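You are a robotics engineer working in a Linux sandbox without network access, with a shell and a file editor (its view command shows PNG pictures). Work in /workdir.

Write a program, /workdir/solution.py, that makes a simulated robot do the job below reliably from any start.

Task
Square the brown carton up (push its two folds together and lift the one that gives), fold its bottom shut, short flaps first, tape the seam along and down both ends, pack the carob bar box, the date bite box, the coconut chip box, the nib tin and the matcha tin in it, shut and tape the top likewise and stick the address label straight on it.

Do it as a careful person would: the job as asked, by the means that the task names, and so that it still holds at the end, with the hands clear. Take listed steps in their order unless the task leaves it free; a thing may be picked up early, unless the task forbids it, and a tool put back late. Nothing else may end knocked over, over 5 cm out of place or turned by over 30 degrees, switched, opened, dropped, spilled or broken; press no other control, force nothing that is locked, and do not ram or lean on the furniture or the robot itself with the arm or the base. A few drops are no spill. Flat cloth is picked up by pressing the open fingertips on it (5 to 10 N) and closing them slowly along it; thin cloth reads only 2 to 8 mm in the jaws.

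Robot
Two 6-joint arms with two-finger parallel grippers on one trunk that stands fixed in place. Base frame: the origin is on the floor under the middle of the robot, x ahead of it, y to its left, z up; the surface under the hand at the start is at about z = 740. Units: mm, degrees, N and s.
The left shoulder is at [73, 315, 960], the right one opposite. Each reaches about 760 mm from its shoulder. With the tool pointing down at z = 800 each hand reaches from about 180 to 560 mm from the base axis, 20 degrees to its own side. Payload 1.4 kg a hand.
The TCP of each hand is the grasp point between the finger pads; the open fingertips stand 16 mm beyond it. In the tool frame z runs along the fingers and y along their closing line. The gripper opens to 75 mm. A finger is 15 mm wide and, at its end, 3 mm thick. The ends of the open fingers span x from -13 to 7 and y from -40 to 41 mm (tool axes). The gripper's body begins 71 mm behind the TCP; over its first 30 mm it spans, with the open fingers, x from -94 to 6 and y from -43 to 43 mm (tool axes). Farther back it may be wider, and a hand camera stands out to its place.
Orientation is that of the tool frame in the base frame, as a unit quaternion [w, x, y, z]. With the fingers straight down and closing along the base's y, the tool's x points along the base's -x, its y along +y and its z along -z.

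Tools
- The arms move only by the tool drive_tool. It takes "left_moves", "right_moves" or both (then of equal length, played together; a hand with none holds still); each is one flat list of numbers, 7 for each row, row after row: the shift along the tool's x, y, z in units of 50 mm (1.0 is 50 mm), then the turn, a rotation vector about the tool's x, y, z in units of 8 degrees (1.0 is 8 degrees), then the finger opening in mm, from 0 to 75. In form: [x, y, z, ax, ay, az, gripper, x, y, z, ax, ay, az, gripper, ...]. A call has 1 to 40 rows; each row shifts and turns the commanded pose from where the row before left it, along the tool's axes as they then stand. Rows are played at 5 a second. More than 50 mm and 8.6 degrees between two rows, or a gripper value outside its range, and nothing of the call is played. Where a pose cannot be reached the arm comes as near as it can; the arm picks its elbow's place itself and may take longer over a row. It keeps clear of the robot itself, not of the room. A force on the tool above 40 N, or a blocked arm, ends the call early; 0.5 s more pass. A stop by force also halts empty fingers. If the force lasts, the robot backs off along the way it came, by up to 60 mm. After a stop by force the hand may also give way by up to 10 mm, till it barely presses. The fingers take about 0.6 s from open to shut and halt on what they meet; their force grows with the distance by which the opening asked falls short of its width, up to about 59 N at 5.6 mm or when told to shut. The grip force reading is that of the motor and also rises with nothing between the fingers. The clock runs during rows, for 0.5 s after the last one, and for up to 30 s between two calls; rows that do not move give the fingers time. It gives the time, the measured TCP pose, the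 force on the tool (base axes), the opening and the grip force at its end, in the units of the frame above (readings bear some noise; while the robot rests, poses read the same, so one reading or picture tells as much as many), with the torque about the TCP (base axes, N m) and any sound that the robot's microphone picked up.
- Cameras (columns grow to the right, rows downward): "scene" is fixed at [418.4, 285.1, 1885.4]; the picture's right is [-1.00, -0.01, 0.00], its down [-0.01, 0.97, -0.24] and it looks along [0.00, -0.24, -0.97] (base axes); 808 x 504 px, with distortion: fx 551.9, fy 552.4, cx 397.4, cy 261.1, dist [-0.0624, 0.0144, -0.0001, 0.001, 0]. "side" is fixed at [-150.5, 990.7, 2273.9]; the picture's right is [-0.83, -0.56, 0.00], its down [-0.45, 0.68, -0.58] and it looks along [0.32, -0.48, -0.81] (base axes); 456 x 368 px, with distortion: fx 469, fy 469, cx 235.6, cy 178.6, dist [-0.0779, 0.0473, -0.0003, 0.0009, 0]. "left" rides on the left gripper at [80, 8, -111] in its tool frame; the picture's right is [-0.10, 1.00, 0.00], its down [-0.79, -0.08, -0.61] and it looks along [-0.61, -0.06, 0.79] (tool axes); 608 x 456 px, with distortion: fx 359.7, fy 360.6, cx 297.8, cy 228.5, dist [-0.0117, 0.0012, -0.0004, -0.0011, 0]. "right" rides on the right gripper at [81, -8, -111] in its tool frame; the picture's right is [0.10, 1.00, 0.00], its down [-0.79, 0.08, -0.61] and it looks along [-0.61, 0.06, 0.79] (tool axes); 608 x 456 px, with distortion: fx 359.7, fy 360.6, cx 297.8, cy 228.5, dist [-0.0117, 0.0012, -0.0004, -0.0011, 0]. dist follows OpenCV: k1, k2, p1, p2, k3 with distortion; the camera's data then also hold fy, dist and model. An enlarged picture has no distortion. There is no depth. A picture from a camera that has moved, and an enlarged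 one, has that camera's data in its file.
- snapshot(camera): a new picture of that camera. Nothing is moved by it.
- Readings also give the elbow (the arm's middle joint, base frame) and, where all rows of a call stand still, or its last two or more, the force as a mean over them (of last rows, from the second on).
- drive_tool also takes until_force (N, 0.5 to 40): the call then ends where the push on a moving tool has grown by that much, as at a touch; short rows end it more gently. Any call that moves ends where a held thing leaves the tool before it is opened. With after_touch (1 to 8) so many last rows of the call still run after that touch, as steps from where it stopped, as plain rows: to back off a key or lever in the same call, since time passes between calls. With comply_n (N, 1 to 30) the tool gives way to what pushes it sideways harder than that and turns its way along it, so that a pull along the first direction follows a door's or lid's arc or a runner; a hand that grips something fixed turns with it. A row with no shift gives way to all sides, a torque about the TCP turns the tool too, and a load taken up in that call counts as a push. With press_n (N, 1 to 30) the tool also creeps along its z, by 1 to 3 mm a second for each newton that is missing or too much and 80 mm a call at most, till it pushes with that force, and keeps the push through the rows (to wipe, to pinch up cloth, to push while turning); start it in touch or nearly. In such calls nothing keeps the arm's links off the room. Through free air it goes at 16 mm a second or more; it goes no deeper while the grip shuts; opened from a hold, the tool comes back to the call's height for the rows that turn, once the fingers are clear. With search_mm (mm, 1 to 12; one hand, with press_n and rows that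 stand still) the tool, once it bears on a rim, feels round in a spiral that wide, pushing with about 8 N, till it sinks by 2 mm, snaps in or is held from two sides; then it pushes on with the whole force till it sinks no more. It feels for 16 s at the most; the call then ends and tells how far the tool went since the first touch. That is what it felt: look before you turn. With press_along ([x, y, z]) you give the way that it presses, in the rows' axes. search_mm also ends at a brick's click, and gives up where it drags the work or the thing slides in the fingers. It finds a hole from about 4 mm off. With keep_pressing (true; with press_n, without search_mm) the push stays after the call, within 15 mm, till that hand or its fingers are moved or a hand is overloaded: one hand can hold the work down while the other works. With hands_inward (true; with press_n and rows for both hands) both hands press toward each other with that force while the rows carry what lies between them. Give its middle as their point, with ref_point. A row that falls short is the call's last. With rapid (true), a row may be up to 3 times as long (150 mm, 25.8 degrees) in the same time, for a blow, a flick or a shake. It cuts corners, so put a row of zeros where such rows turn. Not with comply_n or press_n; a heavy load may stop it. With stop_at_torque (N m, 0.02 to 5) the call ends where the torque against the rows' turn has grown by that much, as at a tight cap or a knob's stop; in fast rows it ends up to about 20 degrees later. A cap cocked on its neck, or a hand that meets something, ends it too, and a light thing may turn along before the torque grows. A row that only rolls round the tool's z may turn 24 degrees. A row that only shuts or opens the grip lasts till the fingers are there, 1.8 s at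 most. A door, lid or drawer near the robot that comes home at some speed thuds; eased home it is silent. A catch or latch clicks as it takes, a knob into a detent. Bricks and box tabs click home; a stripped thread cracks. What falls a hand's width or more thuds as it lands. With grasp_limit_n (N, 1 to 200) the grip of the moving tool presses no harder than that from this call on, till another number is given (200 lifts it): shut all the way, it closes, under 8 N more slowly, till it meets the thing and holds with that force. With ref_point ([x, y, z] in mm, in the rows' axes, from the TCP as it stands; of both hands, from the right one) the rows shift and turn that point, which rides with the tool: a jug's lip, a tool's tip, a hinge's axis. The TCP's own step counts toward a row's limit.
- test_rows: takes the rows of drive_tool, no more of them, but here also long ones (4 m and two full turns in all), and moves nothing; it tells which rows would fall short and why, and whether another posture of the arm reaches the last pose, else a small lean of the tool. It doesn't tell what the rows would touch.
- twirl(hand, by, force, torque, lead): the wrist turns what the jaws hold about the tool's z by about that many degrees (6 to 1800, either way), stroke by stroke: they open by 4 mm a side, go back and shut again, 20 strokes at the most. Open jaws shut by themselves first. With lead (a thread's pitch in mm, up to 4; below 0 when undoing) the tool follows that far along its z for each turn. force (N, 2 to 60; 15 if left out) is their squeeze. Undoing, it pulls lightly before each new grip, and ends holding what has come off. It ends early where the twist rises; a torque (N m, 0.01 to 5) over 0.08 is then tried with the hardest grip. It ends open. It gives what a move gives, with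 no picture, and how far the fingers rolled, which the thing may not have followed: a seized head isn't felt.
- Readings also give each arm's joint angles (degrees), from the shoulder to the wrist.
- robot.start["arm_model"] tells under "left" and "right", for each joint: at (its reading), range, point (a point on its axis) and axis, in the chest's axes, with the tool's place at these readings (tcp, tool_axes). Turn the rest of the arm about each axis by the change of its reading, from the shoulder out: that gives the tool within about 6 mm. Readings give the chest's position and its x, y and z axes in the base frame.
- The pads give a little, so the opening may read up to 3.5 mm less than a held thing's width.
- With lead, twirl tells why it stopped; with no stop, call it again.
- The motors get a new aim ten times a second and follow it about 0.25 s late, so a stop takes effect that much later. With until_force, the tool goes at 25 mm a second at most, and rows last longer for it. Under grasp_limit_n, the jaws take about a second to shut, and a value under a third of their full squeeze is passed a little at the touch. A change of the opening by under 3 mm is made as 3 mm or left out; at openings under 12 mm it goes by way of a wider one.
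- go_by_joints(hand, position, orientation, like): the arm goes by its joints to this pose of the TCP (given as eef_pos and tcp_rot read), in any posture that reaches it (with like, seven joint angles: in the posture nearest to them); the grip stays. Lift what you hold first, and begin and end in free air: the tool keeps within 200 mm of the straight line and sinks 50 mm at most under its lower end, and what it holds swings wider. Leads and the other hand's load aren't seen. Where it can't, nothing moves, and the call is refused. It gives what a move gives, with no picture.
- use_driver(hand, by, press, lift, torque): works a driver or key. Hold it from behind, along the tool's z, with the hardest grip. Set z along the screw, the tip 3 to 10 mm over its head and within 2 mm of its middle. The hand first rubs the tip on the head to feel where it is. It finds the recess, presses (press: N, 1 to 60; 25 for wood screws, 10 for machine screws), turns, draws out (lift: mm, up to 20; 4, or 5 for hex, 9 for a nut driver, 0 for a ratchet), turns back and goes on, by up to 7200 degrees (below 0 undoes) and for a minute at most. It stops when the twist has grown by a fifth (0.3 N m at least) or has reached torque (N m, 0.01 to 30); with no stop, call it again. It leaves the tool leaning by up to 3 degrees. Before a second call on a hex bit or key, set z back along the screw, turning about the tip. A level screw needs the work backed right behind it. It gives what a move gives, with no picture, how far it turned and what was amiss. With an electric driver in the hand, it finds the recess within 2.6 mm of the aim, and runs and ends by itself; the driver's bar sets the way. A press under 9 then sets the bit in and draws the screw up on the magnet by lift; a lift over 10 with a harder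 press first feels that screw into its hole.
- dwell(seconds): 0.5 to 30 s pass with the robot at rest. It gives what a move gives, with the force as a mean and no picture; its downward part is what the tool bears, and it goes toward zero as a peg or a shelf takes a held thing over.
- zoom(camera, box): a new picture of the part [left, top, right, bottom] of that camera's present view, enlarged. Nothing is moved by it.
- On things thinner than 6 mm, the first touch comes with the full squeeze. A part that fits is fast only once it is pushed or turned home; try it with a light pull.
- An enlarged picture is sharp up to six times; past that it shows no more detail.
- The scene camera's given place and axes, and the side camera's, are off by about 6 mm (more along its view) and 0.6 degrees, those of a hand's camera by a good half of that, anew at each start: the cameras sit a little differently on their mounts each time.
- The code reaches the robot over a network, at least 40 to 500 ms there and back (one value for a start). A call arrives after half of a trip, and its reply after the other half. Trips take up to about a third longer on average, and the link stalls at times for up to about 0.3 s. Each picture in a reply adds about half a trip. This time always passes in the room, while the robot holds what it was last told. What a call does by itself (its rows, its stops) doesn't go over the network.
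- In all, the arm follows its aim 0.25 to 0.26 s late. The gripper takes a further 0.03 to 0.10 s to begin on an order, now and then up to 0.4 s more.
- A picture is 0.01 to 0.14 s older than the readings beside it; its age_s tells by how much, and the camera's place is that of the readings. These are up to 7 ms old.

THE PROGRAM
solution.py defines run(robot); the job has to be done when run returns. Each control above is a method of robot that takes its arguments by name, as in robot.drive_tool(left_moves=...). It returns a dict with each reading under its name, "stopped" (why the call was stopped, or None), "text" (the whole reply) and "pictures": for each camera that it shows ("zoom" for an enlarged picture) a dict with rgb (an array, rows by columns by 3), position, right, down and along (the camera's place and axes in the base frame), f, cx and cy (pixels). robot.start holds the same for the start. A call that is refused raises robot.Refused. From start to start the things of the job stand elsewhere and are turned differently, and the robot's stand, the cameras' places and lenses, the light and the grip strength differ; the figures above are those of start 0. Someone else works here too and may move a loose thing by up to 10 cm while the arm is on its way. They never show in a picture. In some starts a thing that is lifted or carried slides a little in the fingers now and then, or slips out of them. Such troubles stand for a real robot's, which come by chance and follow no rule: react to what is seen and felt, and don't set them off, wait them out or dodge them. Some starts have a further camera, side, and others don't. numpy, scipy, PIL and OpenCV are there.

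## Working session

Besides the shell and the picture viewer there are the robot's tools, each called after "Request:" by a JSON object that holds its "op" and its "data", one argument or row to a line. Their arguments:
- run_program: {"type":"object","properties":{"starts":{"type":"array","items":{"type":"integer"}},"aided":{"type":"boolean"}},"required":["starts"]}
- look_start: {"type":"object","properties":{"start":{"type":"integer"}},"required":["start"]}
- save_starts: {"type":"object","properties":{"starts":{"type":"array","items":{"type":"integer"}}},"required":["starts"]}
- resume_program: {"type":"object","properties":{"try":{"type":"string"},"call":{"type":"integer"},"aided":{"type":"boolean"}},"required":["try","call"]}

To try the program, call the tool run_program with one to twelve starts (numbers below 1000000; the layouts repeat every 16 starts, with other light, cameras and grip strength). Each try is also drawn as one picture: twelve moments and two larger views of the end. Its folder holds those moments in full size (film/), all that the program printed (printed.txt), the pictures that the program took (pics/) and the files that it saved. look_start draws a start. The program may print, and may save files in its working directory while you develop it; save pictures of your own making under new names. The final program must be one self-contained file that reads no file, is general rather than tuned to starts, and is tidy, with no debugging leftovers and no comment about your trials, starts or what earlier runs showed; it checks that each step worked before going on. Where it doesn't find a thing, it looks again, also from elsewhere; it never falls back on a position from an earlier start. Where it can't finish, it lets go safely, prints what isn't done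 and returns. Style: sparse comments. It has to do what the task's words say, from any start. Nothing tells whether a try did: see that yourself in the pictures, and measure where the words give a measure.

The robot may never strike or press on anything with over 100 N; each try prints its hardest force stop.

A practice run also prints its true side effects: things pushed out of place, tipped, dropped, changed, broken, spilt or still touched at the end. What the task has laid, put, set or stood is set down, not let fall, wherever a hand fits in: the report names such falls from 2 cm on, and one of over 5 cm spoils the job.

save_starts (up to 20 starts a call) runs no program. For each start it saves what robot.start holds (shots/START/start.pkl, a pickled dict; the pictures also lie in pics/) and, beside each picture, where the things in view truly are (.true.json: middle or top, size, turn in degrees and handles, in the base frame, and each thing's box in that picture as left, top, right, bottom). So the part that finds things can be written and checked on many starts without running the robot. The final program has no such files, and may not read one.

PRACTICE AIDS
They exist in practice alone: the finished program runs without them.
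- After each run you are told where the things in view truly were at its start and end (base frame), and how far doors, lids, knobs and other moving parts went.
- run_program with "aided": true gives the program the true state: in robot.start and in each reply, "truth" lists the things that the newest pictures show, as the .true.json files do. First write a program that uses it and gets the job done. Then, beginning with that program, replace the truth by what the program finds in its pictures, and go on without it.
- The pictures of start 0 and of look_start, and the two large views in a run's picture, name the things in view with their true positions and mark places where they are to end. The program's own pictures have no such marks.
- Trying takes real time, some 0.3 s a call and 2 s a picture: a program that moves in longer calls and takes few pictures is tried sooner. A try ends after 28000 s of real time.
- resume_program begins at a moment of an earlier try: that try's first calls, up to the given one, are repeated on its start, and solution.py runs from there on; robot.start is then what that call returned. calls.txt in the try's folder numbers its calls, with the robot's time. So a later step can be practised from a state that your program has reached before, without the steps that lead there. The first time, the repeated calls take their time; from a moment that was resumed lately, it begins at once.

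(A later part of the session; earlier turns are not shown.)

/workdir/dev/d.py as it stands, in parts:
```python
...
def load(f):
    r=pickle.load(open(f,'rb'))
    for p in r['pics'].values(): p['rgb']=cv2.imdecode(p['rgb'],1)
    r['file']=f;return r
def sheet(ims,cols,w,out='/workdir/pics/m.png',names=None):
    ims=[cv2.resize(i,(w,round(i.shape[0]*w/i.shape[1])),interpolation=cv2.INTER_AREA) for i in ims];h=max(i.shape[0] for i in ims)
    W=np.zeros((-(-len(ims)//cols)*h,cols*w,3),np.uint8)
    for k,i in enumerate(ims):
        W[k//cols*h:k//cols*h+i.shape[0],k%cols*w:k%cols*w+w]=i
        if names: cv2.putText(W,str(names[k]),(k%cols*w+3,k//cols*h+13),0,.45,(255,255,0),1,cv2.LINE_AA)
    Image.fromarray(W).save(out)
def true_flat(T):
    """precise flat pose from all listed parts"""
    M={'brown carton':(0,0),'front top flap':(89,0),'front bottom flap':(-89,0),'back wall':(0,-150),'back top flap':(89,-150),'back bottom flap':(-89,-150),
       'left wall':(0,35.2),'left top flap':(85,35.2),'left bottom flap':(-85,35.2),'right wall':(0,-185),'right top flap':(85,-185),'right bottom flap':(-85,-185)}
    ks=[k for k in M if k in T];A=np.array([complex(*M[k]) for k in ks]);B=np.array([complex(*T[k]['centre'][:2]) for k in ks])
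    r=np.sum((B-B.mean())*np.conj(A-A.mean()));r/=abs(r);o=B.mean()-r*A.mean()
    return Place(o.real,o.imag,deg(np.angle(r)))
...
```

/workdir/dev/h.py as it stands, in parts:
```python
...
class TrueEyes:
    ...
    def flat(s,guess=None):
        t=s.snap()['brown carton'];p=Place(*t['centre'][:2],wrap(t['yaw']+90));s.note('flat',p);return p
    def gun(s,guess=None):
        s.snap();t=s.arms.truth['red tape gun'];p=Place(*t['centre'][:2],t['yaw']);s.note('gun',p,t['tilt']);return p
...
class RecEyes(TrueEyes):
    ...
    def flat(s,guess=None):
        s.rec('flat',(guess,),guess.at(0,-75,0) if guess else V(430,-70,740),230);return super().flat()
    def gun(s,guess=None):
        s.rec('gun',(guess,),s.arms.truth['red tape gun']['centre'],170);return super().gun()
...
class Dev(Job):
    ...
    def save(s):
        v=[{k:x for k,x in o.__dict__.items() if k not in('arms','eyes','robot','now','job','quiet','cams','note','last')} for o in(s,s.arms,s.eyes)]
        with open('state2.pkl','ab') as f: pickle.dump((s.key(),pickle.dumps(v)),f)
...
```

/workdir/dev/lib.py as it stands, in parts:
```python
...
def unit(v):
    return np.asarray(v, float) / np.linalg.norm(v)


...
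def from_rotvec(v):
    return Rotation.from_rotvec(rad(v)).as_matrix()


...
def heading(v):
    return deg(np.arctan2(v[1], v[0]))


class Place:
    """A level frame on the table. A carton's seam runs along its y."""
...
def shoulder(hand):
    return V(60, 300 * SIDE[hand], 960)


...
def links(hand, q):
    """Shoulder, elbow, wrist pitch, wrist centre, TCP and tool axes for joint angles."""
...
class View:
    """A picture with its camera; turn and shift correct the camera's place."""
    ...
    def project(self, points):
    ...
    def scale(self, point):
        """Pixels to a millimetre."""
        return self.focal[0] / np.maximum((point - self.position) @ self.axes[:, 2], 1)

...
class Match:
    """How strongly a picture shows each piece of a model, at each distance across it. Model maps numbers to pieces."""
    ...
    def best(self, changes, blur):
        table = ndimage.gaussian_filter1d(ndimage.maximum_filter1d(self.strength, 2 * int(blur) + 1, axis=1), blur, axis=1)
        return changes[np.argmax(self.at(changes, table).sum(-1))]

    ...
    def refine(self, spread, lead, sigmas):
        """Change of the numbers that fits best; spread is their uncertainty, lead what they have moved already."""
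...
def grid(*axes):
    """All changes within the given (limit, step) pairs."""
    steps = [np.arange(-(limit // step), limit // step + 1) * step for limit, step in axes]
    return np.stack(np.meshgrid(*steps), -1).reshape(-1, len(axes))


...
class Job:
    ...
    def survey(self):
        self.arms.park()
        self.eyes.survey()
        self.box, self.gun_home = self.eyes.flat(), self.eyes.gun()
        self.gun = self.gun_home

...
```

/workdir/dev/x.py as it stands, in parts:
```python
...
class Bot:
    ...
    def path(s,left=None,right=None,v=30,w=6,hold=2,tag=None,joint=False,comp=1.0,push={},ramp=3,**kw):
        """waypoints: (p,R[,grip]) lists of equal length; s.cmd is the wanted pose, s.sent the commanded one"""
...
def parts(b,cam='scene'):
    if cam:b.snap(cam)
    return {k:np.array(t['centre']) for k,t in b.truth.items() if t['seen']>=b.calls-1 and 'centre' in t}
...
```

View /workdir/pics/m.png

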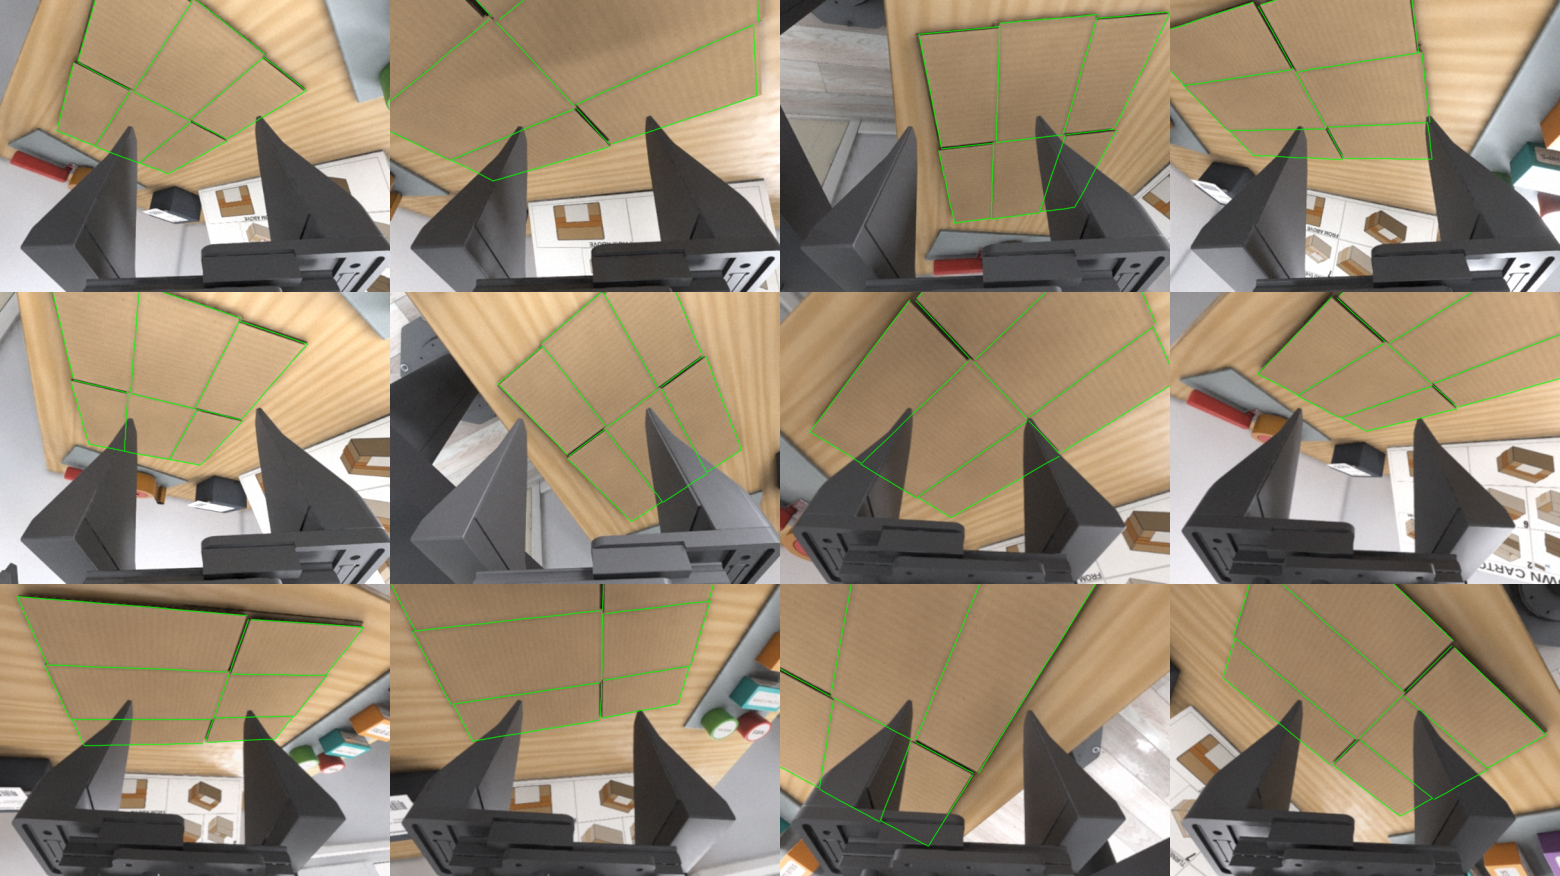

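```bash
cd /workdir && cat > dev/cal2.py <<'E'
from d import *
D=pickle.load(open('dev/cal.pkl','rb'))
def prep(r,h):
    w,x,y,z=r['now'][h+'_tcp_rot'];p=V(*r['now'][h+'_eef_pos']);R=Rotation.from_quat([x,y,z,w]).as_matrix();q=ik(h,p,R)[0]
    c=r['pic'];v=View(dict(c,rgb=np.zeros((20,20,3),np.uint8)))
    r.update(p=p,R=R,q=q,v=v,mp=(v.position-p)@R,mR=R.T@v.axes)
    def heights(q):
        a,b,c,w,t,R=links(h,q);return V((b[2]+c[2])/2,(t+R@V(-25,0,-110))[2])
    H=np.array([(heights(q+.1*e)-heights(q))/rad(.1) for e in np.eye(6)])/1000
    r['tau']=-9.8*(H@V(1.5,1.0))
def true(h,r,x):
    return links(h,r['q']+x[:6]+x[12:18]*r['tau']+x[18:24]*np.tanh(r['tau']/.1))[4:]
def res(x,h,rows,sig):
    out=[]
    for r in rows:
        p,R=true(h,r,x);v=r['v'];v.position=p+R@(r['mp']+x[6:9]);v.axes=R@r['mR']@from_rotvec(x[9:12])
        out.append(np.sum((v.project(r['pts'])-r['uv'])*r['normal'],1)*np.sqrt(r['w']))
    return np.r_[np.concatenate(out),x/sig]
if __name__=='__main__':
  for (s,h),rows in D.items():
    rows=[r for r in rows if r['score']>.55]
    for r in rows: prep(r,h)
    n=sum(r['w'].sum() for r in rows)
    for name,sig in(('off',np.r_[[3]*6,[2]*3,[.3]*3,[1e-4]*12]),('+sag',np.r_[[3]*6,[2]*3,[.3]*3,[.5]*6,[1e-4]*6]),('+lash',np.r_[[3]*6,[2]*3,[.3]*3,[.5]*6,[.5]*6])):
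        o=least_squares(res,np.zeros(24),args=(h,rows,sig/2),loss='soft_l1',f_scale=1.5,x_scale=sig)
        e=o.fun[:-24];x=o.x
        E=np.array([(lambda a:a[0]+16*a[1][:,2]-r['p']-16*r['R'][:,2])(true(h,r,x)) for r in rows])
        print(s,h[0],name.ljust(5),'rms %.2f'%np.sqrt((e**2).sum()/n),'q',x[:6],'m',x[6:12],*(['sag',np.round(x[12:18]*100).astype(int)] if name!='off' else ['tip',E.mean(0),E.std(0)]),*(['lash',x[18:]] if name=='+lash' else []))
E
python dev/cal2.py
```

```text
0 l off   rms 2.70 q [ 1.2  1.1 -1.3 -1.4  0.3  1.2] m [ 10.9  -7.  -10.9  -1.1   0.2   0.3] tip [  3.  -13.2   0.4] [2.6 1.6 2.7]
0 l +sag  rms 1.29 q [ 0.9 -3.   3.  -3.5 -0.1  1. ] m [ 5.8 -6.  -6.9 -0.1 -0.   0.1] sag [  0  22 -22  11 238  23]
0 l +lash rms 1.26 q [ 0.9 -2.9  2.9 -3.5 -0.1  1. ] m [ 6.1 -6.  -6.4 -0.2 -0.   0.1] sag [  0  22 -21  22  86   5] lash [ 0.  -0.1  0.  -0.   0.3  0.1]
0 r off   rms 1.36 q [-0.8 -0.   0.4 -0.6 -1.6 -1.1] m [-0.3  2.6 -3.8 -0.1  0.2  0.1] tip [ 1.2 -1.  -1.4] [0.8 0.8 1.4]
0 r +sag  rms 1.19 q [-0.8 -0.8  0.9 -1.  -1.5 -1. ] m [-1.5  2.1 -4.2  0.1  0.4  0.1] sag [  0   8   1  23 -37 -14]
0 r +lash rms 1.17 q [-0.8 -0.7  0.8 -1.  -1.6 -1. ] m [-1.5  2.1 -4.4  0.1  0.3  0.1] sag [  0   7   3  -3 -70  -1] lash [ 0.  -0.   0.   0.1  0.1 -0.1]
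4 l off   rms 3.78 q [-2.1  1.   0.4  3.  -0.3 -4. ] m [-9.4  0.3 11.1  1.4 -0.8 -0.3] tip [ -0.2  23.1 -12.4] [3.1 2.4 2.1]
4 l +sag  rms 2.40 q [-2.4  4.7 -3.7  5.4 -0.8 -4.4] m [-5.5 -2.3  9.5  0.7 -0.3 -0.1] sag [   0  -21   13  114 -169  -13]
4 l +lash rms 2.31 q [-2.4  4.7 -3.3  4.9 -0.8 -4.4] m [-6.  -2.3  8.5  0.7 -0.2 -0.1] sag [  0 -22   8  80 -19  -5] lash [ 0.   0.1 -0.1  0.3 -0.3 -0.1]
4 r off   rms 2.35 q [-1.7 -0.6  0.   1.2 -2.   0.8] m [-1.7 -0.2  2.2  0.9  0.2  0.7] tip [-2.5 -4.3  4. ] [1.5 2.2 2.3]
4 r +sag  rms 1.53 q [-1.8  0.6 -1.1  2.3 -2.1  0.9] m [ 1.  -0.1  3.7  0.4  0.2  0.3] sag [  0  -3 -10 122 -71  -2]
4 r +lash rms 1.52 q [-1.9  0.6 -1.2  2.3 -2.2  0.9] m [1.1 0.1 3.5 0.4 0.2 0.3] sag [  0  -3  -5  96 -12   4] lash [-0.   0.  -0.   0.1 -0.2 -0. ]
9 l off   rms 2.27 q [-0.4  0.3  0.2  0.9  1.5  0.6] m [-0.   3.4 -4.8  0.2 -0.2 -0.4] tip [ 1.1  8.9 -3.8] [1.5 0.6 1.4]
9 l +sag  rms 1.83 q [-0.3  1.   0.1  2.   1.6  0.8] m [ 1.4  3.6 -4.  -0.  -0.2 -0.3] sag [  0  -1 -31  91 -51  11]
9 l +lash rms 1.80 q [-0.3  1.   0.4  2.1  1.6  0.7] m [ 1.4  3.6 -4.   0.  -0.2 -0.4] sag [  0  -1 -39  71 -28   1] lash [ 0.   0.   0.   0.1 -0.   0. ]
9 r off   rms 1.60 q [-1.1  0.5 -0.1  0.3 -1.1 -2.3] m [-4.5 -0.6 -3.5  0.2  0.1  0.1] tip [ 1.  -3.8 -2. ] [0.8 1.1 0.8]
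9 r +sag  rms 1.32 q [-0.9  0.3 -0.9  1.  -0.9 -2. ] m [-3.   0.  -0.2  0.  -0.  -0. ] sag [ 0  2  3 71 13 28]
9 r +lash rms 1.19 q [-0.9  0.2 -0.7  0.9 -0.9 -2.1] m [-3.1 -0.2  0.1  0.  -0.  -0. ] sag [  0   2   3  68 260   1] lash [-0.   0.  -0.   0.  -0.5  0.1]
12 l off   rms 2.09 q [ 0.1  0.2  0.8 -3.2 -2.1  5. ] m [-0.  -4.2 -0.9 -1.   0.3  0.3] tip [ -2.7 -11.9  -1.7] [2.1 2.  3.1]
12 l +sag  rms 1.75 q [-0.1 -3.1  2.2 -4.  -2.3  4.9] m [-1.6 -3.9  3.7 -0.2  0.2  0.3] sag [  0  20   7  40 234  15]
12 l +lash rms 1.72 q [-0.1 -3.2  2.2 -4.1 -2.3  4.9] m [-1.6 -3.9  4.6 -0.2  0.2  0.3] sag [  0  20   7  52 338   3] lash [-0.  -0.1  0.  -0.  -0.2  0.1]
12 r off   rms 1.92 q [ 0.2 -0.   0.5 -1.7 -0.  -1.7] m [-2.8  0.5 -1.2 -0.3  0.  -0. ] tip [ 3.7  2.1 -2.3] [1.1 1.  1.2]
12 r +sag  rms 1.26 q [ 0.3 -3.1  1.6 -1.9  0.2 -1.6] m [-4.2  0.2  2.5  0.3  0.2  0.1] sag [  0  24  -1 121 158  21]
12 r +lash rms 1.25 q [ 0.4 -2.9  1.4 -2.   0.2 -1.6] m [-4.3  0.1  2.1  0.2  0.2  0.1] sag [ 0 25  5 86 99  3] lash [ 0.  -0.1  0.   0.1  0.1  0.1]
```

```bash
cd /workdir && cat > dev/cal3.py <<'E'
from cal2 import *
def fk(h,q,G):
    """G: 7x6 small shifts/turns of the frames before each joint and of the tool"""
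    s=SIDE[h];p=shoulder(h)-V(0,0,100);R=np.eye(3)
    steps=[(lambda a:rz(-s*a),V(20,0,100)),(ry,V(0,0,264)),(lambda a:ry(a-90),V(245,0,60)),(lambda a:ry(a-90),V(0,0,-74)),(lambda a:rx(s*(a-90)),V(0,0,0)),(lambda a:rz(s*a),DOWN@V(44,0,166.3))]
    for (f,d),a,g in zip(steps,q,G):
        p=p+R@g[:3];R=R@from_rotvec(g[3:])@f(a) if g[3:].any() else R@f(a);p=p+R@d
    return p,R@DOWN
names={'off':slice(0,6),'mount':slice(6,12),'sag':slice(12,18),'gain':slice(18,24),'base':slice(24,30),'geo':slice(30,60),'quad':slice(60,66)}
SIG=np.r_[[3]*6,[2]*3,[.3]*3,[.5]*6,[3]*6,[10]*3,[2]*3,([3]*3+[1]*3)*5,[3]*6]
def true(h,r,x):
    u=rad(r['q']-r['q0'])
    return fk(h,r['q']+x[:6]+x[12:18]*r['tau']+x[18:24]*u+x[60:66]*u*u,x[24:60].reshape(6,6))
def res(z,h,rows,idx):
    x=np.zeros(66);x[idx]=z;out=[]
    for r in rows:
        p,R=true(h,r,x);v=r['v'];v.position=p+R@(r['mp']+x[6:9]);v.axes=R@r['mR']@from_rotvec(x[9:12])
        out.append(np.sum((v.project(r['pts'])-r['uv'])*r['normal'],1)*np.sqrt(r['w']))
    return np.r_[np.concatenate(out),2*z/SIG[idx]]
def fit(h,rows,parts):
    idx=np.concatenate([np.arange(66)[names[k]] for k in parts]);o=least_squares(res,np.zeros(len(idx)),args=(h,rows,idx),loss='soft_l1',f_scale=1.5,x_scale=SIG[idx],max_nfev=12)
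    x=np.zeros(66);x[idx]=o.x;return x,np.sqrt((o.fun[:-len(idx)]**2).sum()/sum(r['w'].sum() for r in rows))
def get(key):
    rows=[r for r in D[key] if r['score']>.55]
    for r in rows: prep(r,key[1])
    for r in rows: r['q0']=np.mean([r['q'] for r in rows],0)
    return rows
if __name__=='__main__':
  for key in [(0,'left'),(4,'left'),(4,'right'),(12,'left'),(9,'left')]:
    rows=get(key);h=key[1];print(key,'q0',rows[0]['q0'])
    for parts in(['gain'],['base'],['base','geo'],['gain','quad'],['gain','sag']):
        x,e=fit(h,rows,['off','mount']+parts);print('  ',parts,'%.2f'%e,x[:6],x[6:12],*[x[names[k]] for k in parts if k!='geo'])
E
time python dev/cal3.py
```

```text
(0, 'left') q0 [ 37.5  22.1 100.1  38.   83.6   4. ]
   ['gain'] 1.22 [ 0.9 -2.7  3.  -3.5  0.1  0.9] [ 4.9 -5.5 -1.  -0.4 -0.1  0. ] [ 0.8  0.9 -0.7 -0.8 -1.2  0. ]
   ['base'] 0.90 [-0.   0.6 -0.5 -3.7 -0.   0.5] [ 4.5 -5.  -5.8 -0.1 -0.2 -0. ] [-16.9   1.2   5.1   0.7   0.1   0. ]
   ['base', 'geo'] 0.65 [-0.  -0.3 -0.5 -2.9  0.7  0.4] [ 5.5 -5.2 -0.9 -0.3 -0.2 -0. ] [-15.1   2.6   1.    0.9   0.9   0. ]
   ['gain', 'quad'] 1.15 [ 0.9 -2.5  3.1 -3.8  0.1  0.9] [ 4.6 -5.9 -1.6 -0.3 -0.1  0. ] [ 0.7  0.8 -0.9 -0.9 -1.1  0. ] [ 0.8 -1.   0.2  0.2  0.2 -0. ]
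   ['gain', 'sag'] 1.16 [ 0.9 -2.8  3.8 -3.8  0.   0.9] [ 5.  -5.6 -2.  -0.3 -0.1  0. ] [ 0.7  0.6 -0.7 -0.7 -0.7  0. ] [ 0.   0.  -0.2  0.2  1.   0.4]
(4, 'left') q0 [43.3 23.1 99.2 33.3 85.7 -7.9]
   ['gain'] 2.04 [-2.5  4.6 -3.9  5.4 -0.9 -4.5] [-3.1 -3.4  3.8  0.3 -0.2 -0.1] [-1.7 -2.3 -0.5 -0.7  0.3 -0.1]
   ['base'] 1.35 [-0.1 -0.9  1.4  4.7 -1.1 -2.1] [-2.3 -1.5  7.7  0.1 -0.2 -0.1] [25.3  0.4  0.3  1.8  0.   0.1]
   ['base', 'geo'] 1.07 [-0.3 -1.3  1.5  4.4 -1.1 -2. ] [-2.5 -1.3  1.2  0.2 -0.3 -0.1] [25.2  0.3  1.6  1.7  0.4  0.1]
   ['gain', 'quad'] 1.89 [-2.2  4.4 -4.2  6.1 -0.4 -4.4] [-2.7 -2.8  6.7  0.2 -0.3 -0.1] [-1.4 -1.7 -0.1 -0.5  0.4 -0.1] [-3.4 -1.   0.4 -0.7 -3.8  0. ]
   ['gain', 'sag'] 1.88 [-2.4  6.4 -5.1  5.9 -0.7 -4.4] [-3.  -3.1  1.1  0.1 -0.2 -0.1] [-2.2 -1.9 -0.7 -1.8  0.3 -0.4] [-0.  -0.2  0.3 -2.3 -0.3 -5.9]
(4, 'right') q0 [ 16.4  17.  104.4  51.3  82.5   0. ]
   ['gain'] 1.36 [-1.8  1.4 -0.9  1.  -2.3  1.2] [ 2.   0.5 -2.8  0.1  0.2  0.2] [-0.9 -1.5 -0.7 -0.6  0.7 -0.1]
   ['base'] 1.28 [-0.7  1.3 -0.1  1.5 -2.2  1.9] [ 1.6 -0.2 -4.7  0.3  0.2  0.3] [ 8.9 -1.8 -5.5  0.  -1.4 -0.3]
   ['base', 'geo'] 1.01 [-0.1  0.4 -0.   0.9 -1.2  2. ] [ 1.8  0.4 -1.   0.1  0.2  0.1] [ 11.7  -2.7 -10.9   0.1  -0.7  -0. ]
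   ['gain', 'quad'] 1.25 [-1.7  1.5 -1.1  1.2 -2.2  1.2] [ 2.6  0.4 -2.2  0.1  0.2  0.2] [-1.1 -1.4 -0.7 -0.8  0.5 -0.1] [ 0.4 -0.2 -0.3  0.1  0.2 -0.1]
   ['gain', 'sag'] 1.20 [-1.7 -3.2  0.8  1.6 -2.2  1.1] [ 2.5 -0.   0.3  0.3  0.2  0.3] [-0.8 -4.6 -0.1  0.2  0.9 -0.2] [-0.   0.7 -0.5  1.2  1.2 -1.3]
(12, 'left') q0 [ 53.5  30.5  89.7  36.4  87.7 -13.8]
   ['gain'] 1.71 [-0.1 -2.   2.9 -3.8 -2.3  4.9] [-2.  -3.9  6.9 -0.6  0.2  0.3] [ 0.4  0.1 -1.1 -1.1 -1.  -0.1]
   ['base'] 1.39 [-0.5  1.5 -1.  -2.7 -2.7  4.7] [-3.2 -2.7  1.  -0.3  0.1  0.1] [-11.    3.2  -4.8   0.1  -1.6   0.2]
   ['base', 'geo'] 1.18 [-0.5  0.2 -0.8 -2.2 -2.4  4.2] [-2.6 -2.1  0.5 -0.5 -0.  -0. ] [-11.6   0.3  -5.    1.2  -0.7   0.2]
   ['gain', 'quad'] 1.96 [-0.  -0.6  1.4 -3.2 -2.3  4.8] [-2.1 -1.6  0.1 -0.3 -0.1 -0. ] [ 0.4  0.6 -0.3 -0.3 -0.3  0.2] [ 0.6 -0.3 -0.1  0.   0.2 -0. ]
   ['gain', 'sag'] 1.68 [-0.1 -3.2  3.8 -3.9 -2.3  4.9] [-1.6 -3.8  7.6 -0.3  0.2  0.3] [ 0.4 -0.3 -1.1 -0.9 -0.4 -0.1] [-0.   0.1 -0.2  0.6  1.6  0.2]
(9, 'left') q0 [ 44.7  22.2  99.4  40.4  84.  -17.9]
   ['gain'] 1.70 [-0.3  1.3 -1.4  2.1  1.6  0.7] [ 2.3  3.5 -5.9 -0.2 -0.2 -0.4] [-0.7 -0.7 -0.4 -0.9  0.1 -0.1]
   ['base'] 1.58 [0.3 0.7 0.7 1.1 1.4 1.5] [ 2.9  2.6 -7.4 -0.2 -0.  -0.1] [11.  -1.2  4.  -0.1 -0.1 -0.1]
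   ['base', 'geo'] 1.43 [-0.2  0.3  0.6  0.8  1.3  1.4] [ 2.8  2.7 -1.2 -0.3 -0.  -0.1] [12.9 -2.5  0.2  0.3  0.   0.1]
   ['gain', 'quad'] 1.65 [-0.3  1.5 -1.6  2.3  1.7  0.7] [ 2.6  3.5 -5.8 -0.2 -0.2 -0.6] [-0.8 -0.5 -0.4 -1.   0.1 -0. ] [ 0.4 -1.4  0.4 -0.6  0.1 -0.1]
   ['gain', 'sag'] 1.64 [-0.3  0.5 -0.6  2.1  1.6  0.7] [ 2.3  3.5 -7.1 -0.3 -0.2 -0.4] [-0.7 -2.1 -0.7 -1.3  0.1 -0. ] [ 0.   0.2 -0.2 -0.6 -0.3 -0.1]
real	0m16.173s
user	0m30.856s
sys	0m0.072s
```

```bash
cd /workdir && python - <<'E'
s=open('dev/cal3.py').read()
s=s.replace("'quad':slice(60,66)}","'lash':slice(60,66)}").replace("x[60:66]*u*u","x[60:66]*np.tanh(r['tau']/.1)").replace("*5,[3]*6]","*5,[.3]*6]").replace("[10]*3,[2]*3","[15]*3,[2]*3")
s=s[:s.index("if __name__")]+'''def single(h,r,x):
    p,R=true(h,r,x)
    def f(d):
        v=r['v'];R1=R@from_rotvec(d[3:]);p1=p+16*R[:,2]+d[:3]-16*R1[:,2];v.position=p1+R1@(r['mp']+x[6:9]);v.axes=R1@r['mR']@from_rotvec(x[9:12])
        return np.r_[np.sum((v.project(r['pts'])-r['uv'])*r['normal'],1)*np.sqrt(r['w']),d/V(10,10,10,2,2,2)]
    o=least_squares(f,np.zeros(6),loss='soft_l1',f_scale=1.5);return o.x,(o.fun[:-6]**2).sum()
if __name__=='__main__':
  np.set_printoptions(precision=2)
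  for key in D:
    rows=get(key);h=key[1]
    for parts in(['base'],['base','sag'],['base','sag','lash']):
        x,e=fit(h,rows,['off','mount']+parts);S=[single(h,r,x) for r in rows]
        print(key[0],h[0],len(parts),'%.2f'%e,'floor %.2f'%np.sqrt(sum(s[1] for s in S)/sum(r['w'].sum() for r in rows)),'sd',np.std([s[0] for s in S],0).round(1),*[x[names[k]] for k in parts[1:]])
'''
open('dev/cal3.py','w').write(s)
E
time python dev/cal3.py
```

```text
0 l 1 0.90 floor 0.33 sd [1.1 2.  1.6 0.2 0.2 0.2]
0 l 2 0.79 floor 0.33 sd [1.  1.8 1.7 0.2 0.2 0.2] [0.   0.   0.03 0.4  1.75 0.15]
0 l 3 0.76 floor 0.33 sd [0.9 1.8 1.6 0.2 0.2 0.2] [-0.    0.01 -0.01  0.46  0.39  0.04] [-0.    0.01 -0.    0.01  0.28  0.05]
0 r 1 1.03 floor 0.36 sd [1.1 1.4 0.9 0.2 0.2 0.1]
0 r 2 0.91 floor 0.36 sd [1.2 1.1 0.9 0.3 0.2 0.1] [ 0.    0.08  0.07  0.37  1.18 -0.18]
0 r 3 0.91 floor 0.36 sd [1.2 1.1 0.9 0.3 0.2 0.1] [ 0.    0.07  0.09  0.23  0.91 -0.03] [ 0.    0.    0.01  0.06  0.06 -0.08]
4 l 1 1.35 floor 0.43 sd [0.9 1.5 1.7 0.2 0.4 0.2]
4 l 2 1.35 floor 0.43 sd [0.9 1.5 1.7 0.2 0.4 0.2] [ 0.   -0.05  0.01 -0.06 -0.02 -0.01]
4 l 3 1.32 floor 0.43 sd [1.  1.4 1.7 0.2 0.4 0.2] [-0.   -0.04 -0.02  0.02 -0.25  0.03] [ 0.    0.01  0.01 -0.06  0.25  0.06]
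4 r 1 1.28 floor 0.44 sd [1.2 1.3 1.7 0.4 0.4 0.3]
4 r 2 1.10 floor 0.44 sd [0.9 1.  1.9 0.4 0.4 0.3] [ 0.    0.13 -0.02  0.93  1.56  0.29]
4 r 3 1.09 floor 0.44 sd [1.  1.  1.9 0.4 0.4 0.2] [ 0.    0.13 -0.01  0.77  1.13  0.08] [ 0.   -0.    0.01  0.03  0.07  0.17]
9 l 1 1.57 floor 0.45 sd [2.1 3.4 2.  0.8 0.7 0.3]
9 l 2 1.57 floor 0.45 sd [2.3 3.5 2.  0.8 0.7 0.3] [-0.    0.03 -0.07  0.6   0.34  0.02]
9 l 3 1.53 floor 0.45 sd [2.3 3.5 1.9 0.9 0.7 0.3] [ 0.    0.05 -0.13  0.65  0.09  0.01] [-0.    0.01  0.01  0.08  0.3   0.03]
9 r 1 0.98 floor 0.40 sd [0.6 1.5 0.9 0.3 0.3 0.2]
9 r 2 0.87 floor 0.40 sd [0.6 1.2 0.8 0.2 0.2 0.2] [0.   0.09 0.1  0.33 1.08 1.39]
9 r 3 0.80 floor 0.40 sd [0.6 1.1 0.7 0.2 0.2 0.1] [-0.    0.09  0.12  0.35  2.54  0.06] [-0.    0.    0.    0.01 -0.28  0.33]
12 l 1 1.39 floor 0.42 sd [1.5 0.6 1.5 0.2 0.3 0.2]
12 l 2 1.31 floor 0.42 sd [1.5 0.7 1.4 0.2 0.2 0.2] [0.   0.02 0.1  0.81 1.87 0.1 ]
12 l 3 1.26 floor 0.42 sd [1.5 0.8 1.4 0.2 0.2 0.2] [0.   0.03 0.09 1.04 2.99 0.01] [-0.    0.01 -0.01 -0.08 -0.18  0.07]
12 r 1 1.46 floor 0.47 sd [1.2 1.6 1.4 0.4 0.4 0.3]
12 r 2 1.10 floor 0.47 sd [1.  1.2 1.6 0.4 0.4 0.3] [-0.    0.2  -0.03  1.33  1.63  0.26]
12 r 3 1.10 floor 0.47 sd [1.  1.1 1.6 0.5 0.3 0.2] [-0.    0.18 -0.01  1.37  1.22  0.04] [-0.   -0.01  0.01 -0.05  0.07  0.17]
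real	0m13.682s
user	0m25.898s
sys	0m0.052s
```

```bash
cd /workdir && cat >> dev/d.py <<'E'
def ortho(c,F,z,xr,yr,k,step=20):
    y,x=np.meshgrid(np.arange(yr[1],yr[0],-1/k),np.arange(xr[1],xr[0],-1/k))
    P=np.stack([x,y,0*x+z],-1)@F.axes.T+F.origin
    uv=project(c,P).astype(np.float32);im=cv2.remap(c['rgb'],uv[...,0],uv[...,1],cv2.INTER_CUBIC)
    for v in range(yr[0],yr[1],step): u=min(im.shape[1]-1,int((yr[1]-v)*k));cv2.putText(im,str(v),(u-10,10),0,.35,(255,255,255));im[12:20,u]=255
    for v in range(xr[0],xr[1],step): u=min(im.shape[0]-1,int((xr[1]-v)*k));cv2.putText(im,str(v),(12,u+4),0,.35,(255,255,255));im[u,:10]=255
    return im
def true_view(c,r):
    """camera data shifted so that the flat carton lies at its true place"""
    F=true_flat(r['truth']);v=View(c);W=FLAT_ENDS@F.axes.T+F.origin;o=F.origin
    def model(n): return (W-o)@rz(n[2]).T*(1+n[3]/100)+o+V(n[0],n[1],0)
    n=np.zeros(4);n=n+Match(v,model,FLAT_WIDTHS,n,60).best(grid((30,1),(30,1),(1.5,.5),(0,1)),2)
    for _ in range(2): n=n+Match(v,model,FLAT_WIDTHS,n,10).refine(V(20,20,2,2),n,(3,2,1.5,1.5))
    return n,o
E
python - <<'E'
import sys;sys.path.insert(0,'/workdir/dev')
from d import *
ims=[]
for s in(0,4,12):
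    r=load(glob.glob(f'runs/100_start{s}/look_*flat.pkl')[0]);n,o=true_view(r['pics']['zoom'],r);print(s,n.round(2))
    g=load(glob.glob(f'runs/100_start{s}/look_*gun.pkl')[0]);T=g['old'];t=T['red tape gun']
    if s==0: print({k:(t['size'],t.get('foot_top_z')) for k,t in T.items() if 'board' in k or 'gun' in k or 'tin' in k or 'leaf' in k},{k:v for k,v in t.items() if k not in('box',)})
    c=(V(*t['centre'])-o)@rz(n[2]).T*(1+n[3]/100)+o+V(n[0],n[1],0)
    print(V(*g['pics']['zoom']['position'])-c)
    ims.append(ortho(g['pics']['zoom'],Place(*c[:2],t['yaw']+n[2]),62,(-180,180),(-100,100),2.6))
sheet(ims,3,520)
E
```

```text
0 [15.6  7.3 -0.   1.2]
{'nib tin': ([54.0, 54.0, 38.0], [748.0, 786.0]), 'matcha tin': ([54.0, 54.0, 38.0], [748.0, 786.0]), 'snack board': ([190.0, 300.0, 8.0], [740.0, 748.0]), 'red tape gun': ([307.0, 125.0, 58.0], [748.0, 806.0]), 'tape gun board': ([170.0, 330.0, 8.0], [740.0, 748.0])} {'name': 'red tape gun', 'centre': [447.0, -353.0, 777.0], 'size': [307.0, 125.0, 58.0], 'yaw': -4.0, 'tilt': 0, 'foot_top_z': [748.0, 806.0], 'handles': [[353.0, -364.0, 777.0]], 'seen': 11}
[ -43.6  635.4 1108. ]
4 [11.  -3.1  0.5  1.2]
[   6.2  630.5 1112.3]
12 [-6.   7.2  0.5  0.4]
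[ 120.8  730.7 1080.8]
```

View /workdir/pics/m.png

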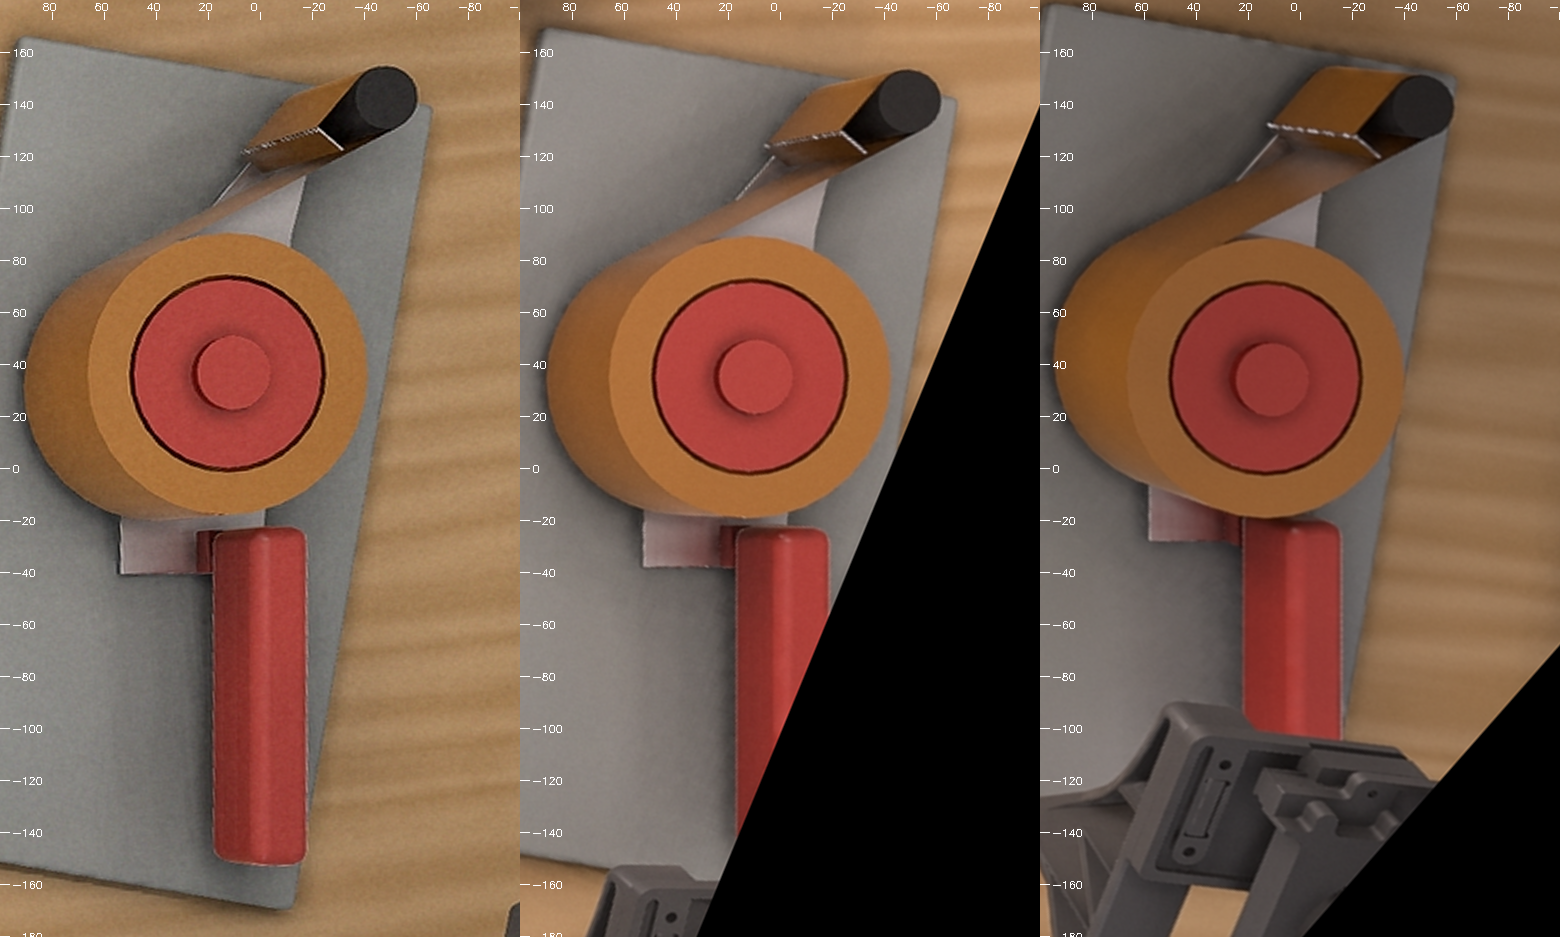

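```bash
cd /workdir && cat > dev/cal4.py <<'E'
from cal3 import *
import cal3
SAG=V(0,.08,.05,.6,1.3,0)
def true(h,r,x): return fk(h,r['q']+x[:6]+SAG*r['tau'],x[24:60].reshape(6,6))
cal3.true=true
def tips(h,rows,x): return np.array([(lambda a:a[0]+16*a[1][:,2])(true(h,r,x)) for r in rows])
for key in D:
    rows=get(key);h=key[1];x,e=fit(h,rows,['off','mount','base'])
    d=[tips(h,rows,fit(h,rows[i::2],['off','mount','base'])[0]) for i in(0,1)];d=d[0]-d[1]
    ims=[load(f)['pics'][h]['rgb'] for f in sorted(glob.glob(f'runs/100_start{key[0]}/look_*cal_{h}.pkl'))]
    med=np.median(np.array(ims),0).astype(np.uint8);w=np.log(med[...,0]+6.)-np.log(med[...,2]+6.);m=ndimage.binary_opening(w<.5*np.median(w[:120]),iterations=1)
    r=rows[0];v=r['v'];out=[]
    for s in(-1,1):
        P=V(5,s*38.5,15)
        v.position=r['mp'];v.axes=r['mR'];u0=v.project(P)
        v.position=r['mp']+x[6:9];v.axes=r['mR']@from_rotvec(x[9:12]);u1=v.project(P)
        a,b=np.round(u0).astype(int);sub=m[b-30:b+30,a-30:a+30];ys,xs=np.nonzero(sub);top=ys<ys.min()+4;u=V(xs[top].mean()+a-30,ys.min()+b-30)
        out+=[(u-u0)/v.scale(P),(u-u1)/v.scale(P)]
    print(key[0],h[0],'half-diff',d.mean(0),d.std(0),'| nominal',out[0],out[2],'fitted',out[1],out[3])
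E
python dev/cal4.py
```

```text
0 l half-diff [ 1.2 -0.8 -0.4] [0.3 0.3 0.6] | nominal [5.6 0.7] [4.4 0.8] fitted [ 1.1 -0.2] [ 0.2 -0.2]
0 r half-diff [-0.   0.4 -0.9] [0.8 1.  0.4] | nominal [-4.3 -1. ] [-3.6 -1.1] fitted [-2.   0.8] [-0.3  0.8]
4 l half-diff [-0.4  0.3  0.8] [0.5 0.4 0.3] | nominal [-1.7  1.4] [3.4 1.3] fitted [-1.2 -2.5] [-1.  -2.4]
4 r half-diff [-0.1 -0.  -0.7] [0.9 1.  0.8] | nominal [-2.6  1.9] [-2.6  2. ] fitted [-2.5  0.3] [-1.1  0.8]
9 l half-diff [ 0.5 -0.4 -4.1] [1.  0.7 0.5] | nominal [-1.6 -2.1] [-3.6 -2. ] fitted [-0.9 -2.1] [ 0.2 -2.6]
9 r half-diff [-0.1 -1.  -0.4] [0.3 0.2 0.3] | nominal [ 0.7 -4. ] [ 2.4 -4.1] fitted [-0.4 -0.5] [ 1.4 -0.5]
12 l half-diff [-0.2 -1.   1.5] [0.8 0.5 0.7] | nominal [-0.  -1.6] [ 4.4 -1.6] fitted [-0.8 -1. ] [ 0.7 -0.7]
12 r half-diff [ 0.5 -0.8  1. ] [0.5 0.4 0.6] | nominal [-1.5 -3.4] [ 2.5 -2.9] fitted [-0.8 -0.2] [1.2 0.2]
```

```bash
cd /workdir && python - <<'E'
import sys;sys.path.insert(0,'/workdir/dev')
from d import *
import json
r=load(glob.glob('runs/100_start4/look_*survey.pkl')[0]);f=load(glob.glob('runs/100_start4/look_*flat.pkl')[0]);n,o=true_view(f['pics']['zoom'],f)
t=r['truth']['snack board'];c=(V(*t['centre'])-o)@rz(n[2]).T*(1+n[3]/100)+o+V(n[0],n[1],0)
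im=ortho(r['pics']['zoom'],Place(*c[:2],t['yaw']+180+n[2]),44,(-110,110),(-170,170),3.2,10)
print({k:(t['yaw'],t['size']) for k,t in r['truth'].items() if 'box' in k})
Image.fromarray(im).save('pics/m.png')
for s in range(16):
    S=pickle.load(open(f'shots/{s}/start.pkl','rb'));v=View(S['pictures']['scene']);T=json.load(open(glob.glob(f'shots/{s}/pics/*scene.true.json')[0]));T=T if isinstance(T,list) else T.get('things',T)
    out=[]
    for t in T:
        if t['name'] in GOODS:
            u=np.round(v.project(t['centre'])).astype(int);k=int(32*v.scale(V(*t['centre'])));C=v.colour[max(0,u[1]-k):u[1]+k,max(0,u[0]-k):u[0]+k,1:].reshape(-1,2)
            d=unit({'c':(-.1,-1.3) if 'carob' in t['name'] else(-.9,.9),'d':(1.4,.44),'n':(1.1,-1),'m':(.35,1.5)}[t['name'][0]]);a=C@d;m=np.median(C[a>=np.percentile(a,88)],0);out.append('%4d %.1f'%(heading(m),np.hypot(*m)))
    print(s,' | '.join(out),'wood %.2f'%v.wood)
E
```

```text
{'carob bar box': (-95.0, [120.0, 50.0, 32.0]), 'date bite box': (-95.0, [95.0, 48.0, 36.0]), 'coconut chip box': (-95.0, [90.0, 45.0, 36.0])}
0  -90 0.8 |   12 1.3 |  131 1.0 |  -35 0.9 |   70 0.7 wood 0.55
1  -99 0.8 |   19 1.1 |  135 1.0 |  -36 0.8 |   81 0.8 wood 0.40
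2  -90 0.8 |   16 1.4 |  132 1.0 |  -35 0.9 |   71 0.8 wood 0.53
3  -87 0.7 |   18 1.3 |  129 0.9 |  -33 0.9 |   68 0.7 wood 0.56
4  -88 0.8 |   13 1.3 |  132 1.0 |  -36 0.9 |   65 0.6 wood 0.58
5  -97 0.6 |    5 1.0 |  139 0.8 |  -40 1.1 |   71 0.9 wood 0.47
6  -92 0.9 |   11 1.2 |  133 0.8 |  -36 0.9 |   69 0.8 wood 0.52
7  -84 0.8 |   16 1.0 |  126 0.8 |  -30 0.7 |   64 0.6 wood 0.60
8  -91 0.7 |   20 0.7 |  131 0.8 |  -33 0.8 |   72 0.6 wood 0.46
9 -101 0.9 |   13 1.1 |  138 0.9 |  -45 0.9 |   83 0.7 wood 0.40
10  -93 0.8 |   13 1.3 |  132 0.8 |  -39 0.5 |   72 0.7 wood 0.51
11  -81 0.7 |   23 0.9 |  124 0.8 |  -28 0.9 |   64 0.8 wood 0.62
12  -87 0.8 |   11 1.2 |  131 0.9 |  -35 0.8 |   66 0.6 wood 0.58
13  -93 0.8 |   14 1.3 |  134 1.0 |  -38 0.9 |   73 0.6 wood 0.50
14  -87 0.7 |   12 1.2 |  126 0.7 |  -27 0.8 |   64 0.6 wood 0.58
15  -85 0.7 |   11 1.2 |  128 0.8 |  -31 0.8 |   66 0.6 wood 0.64
```

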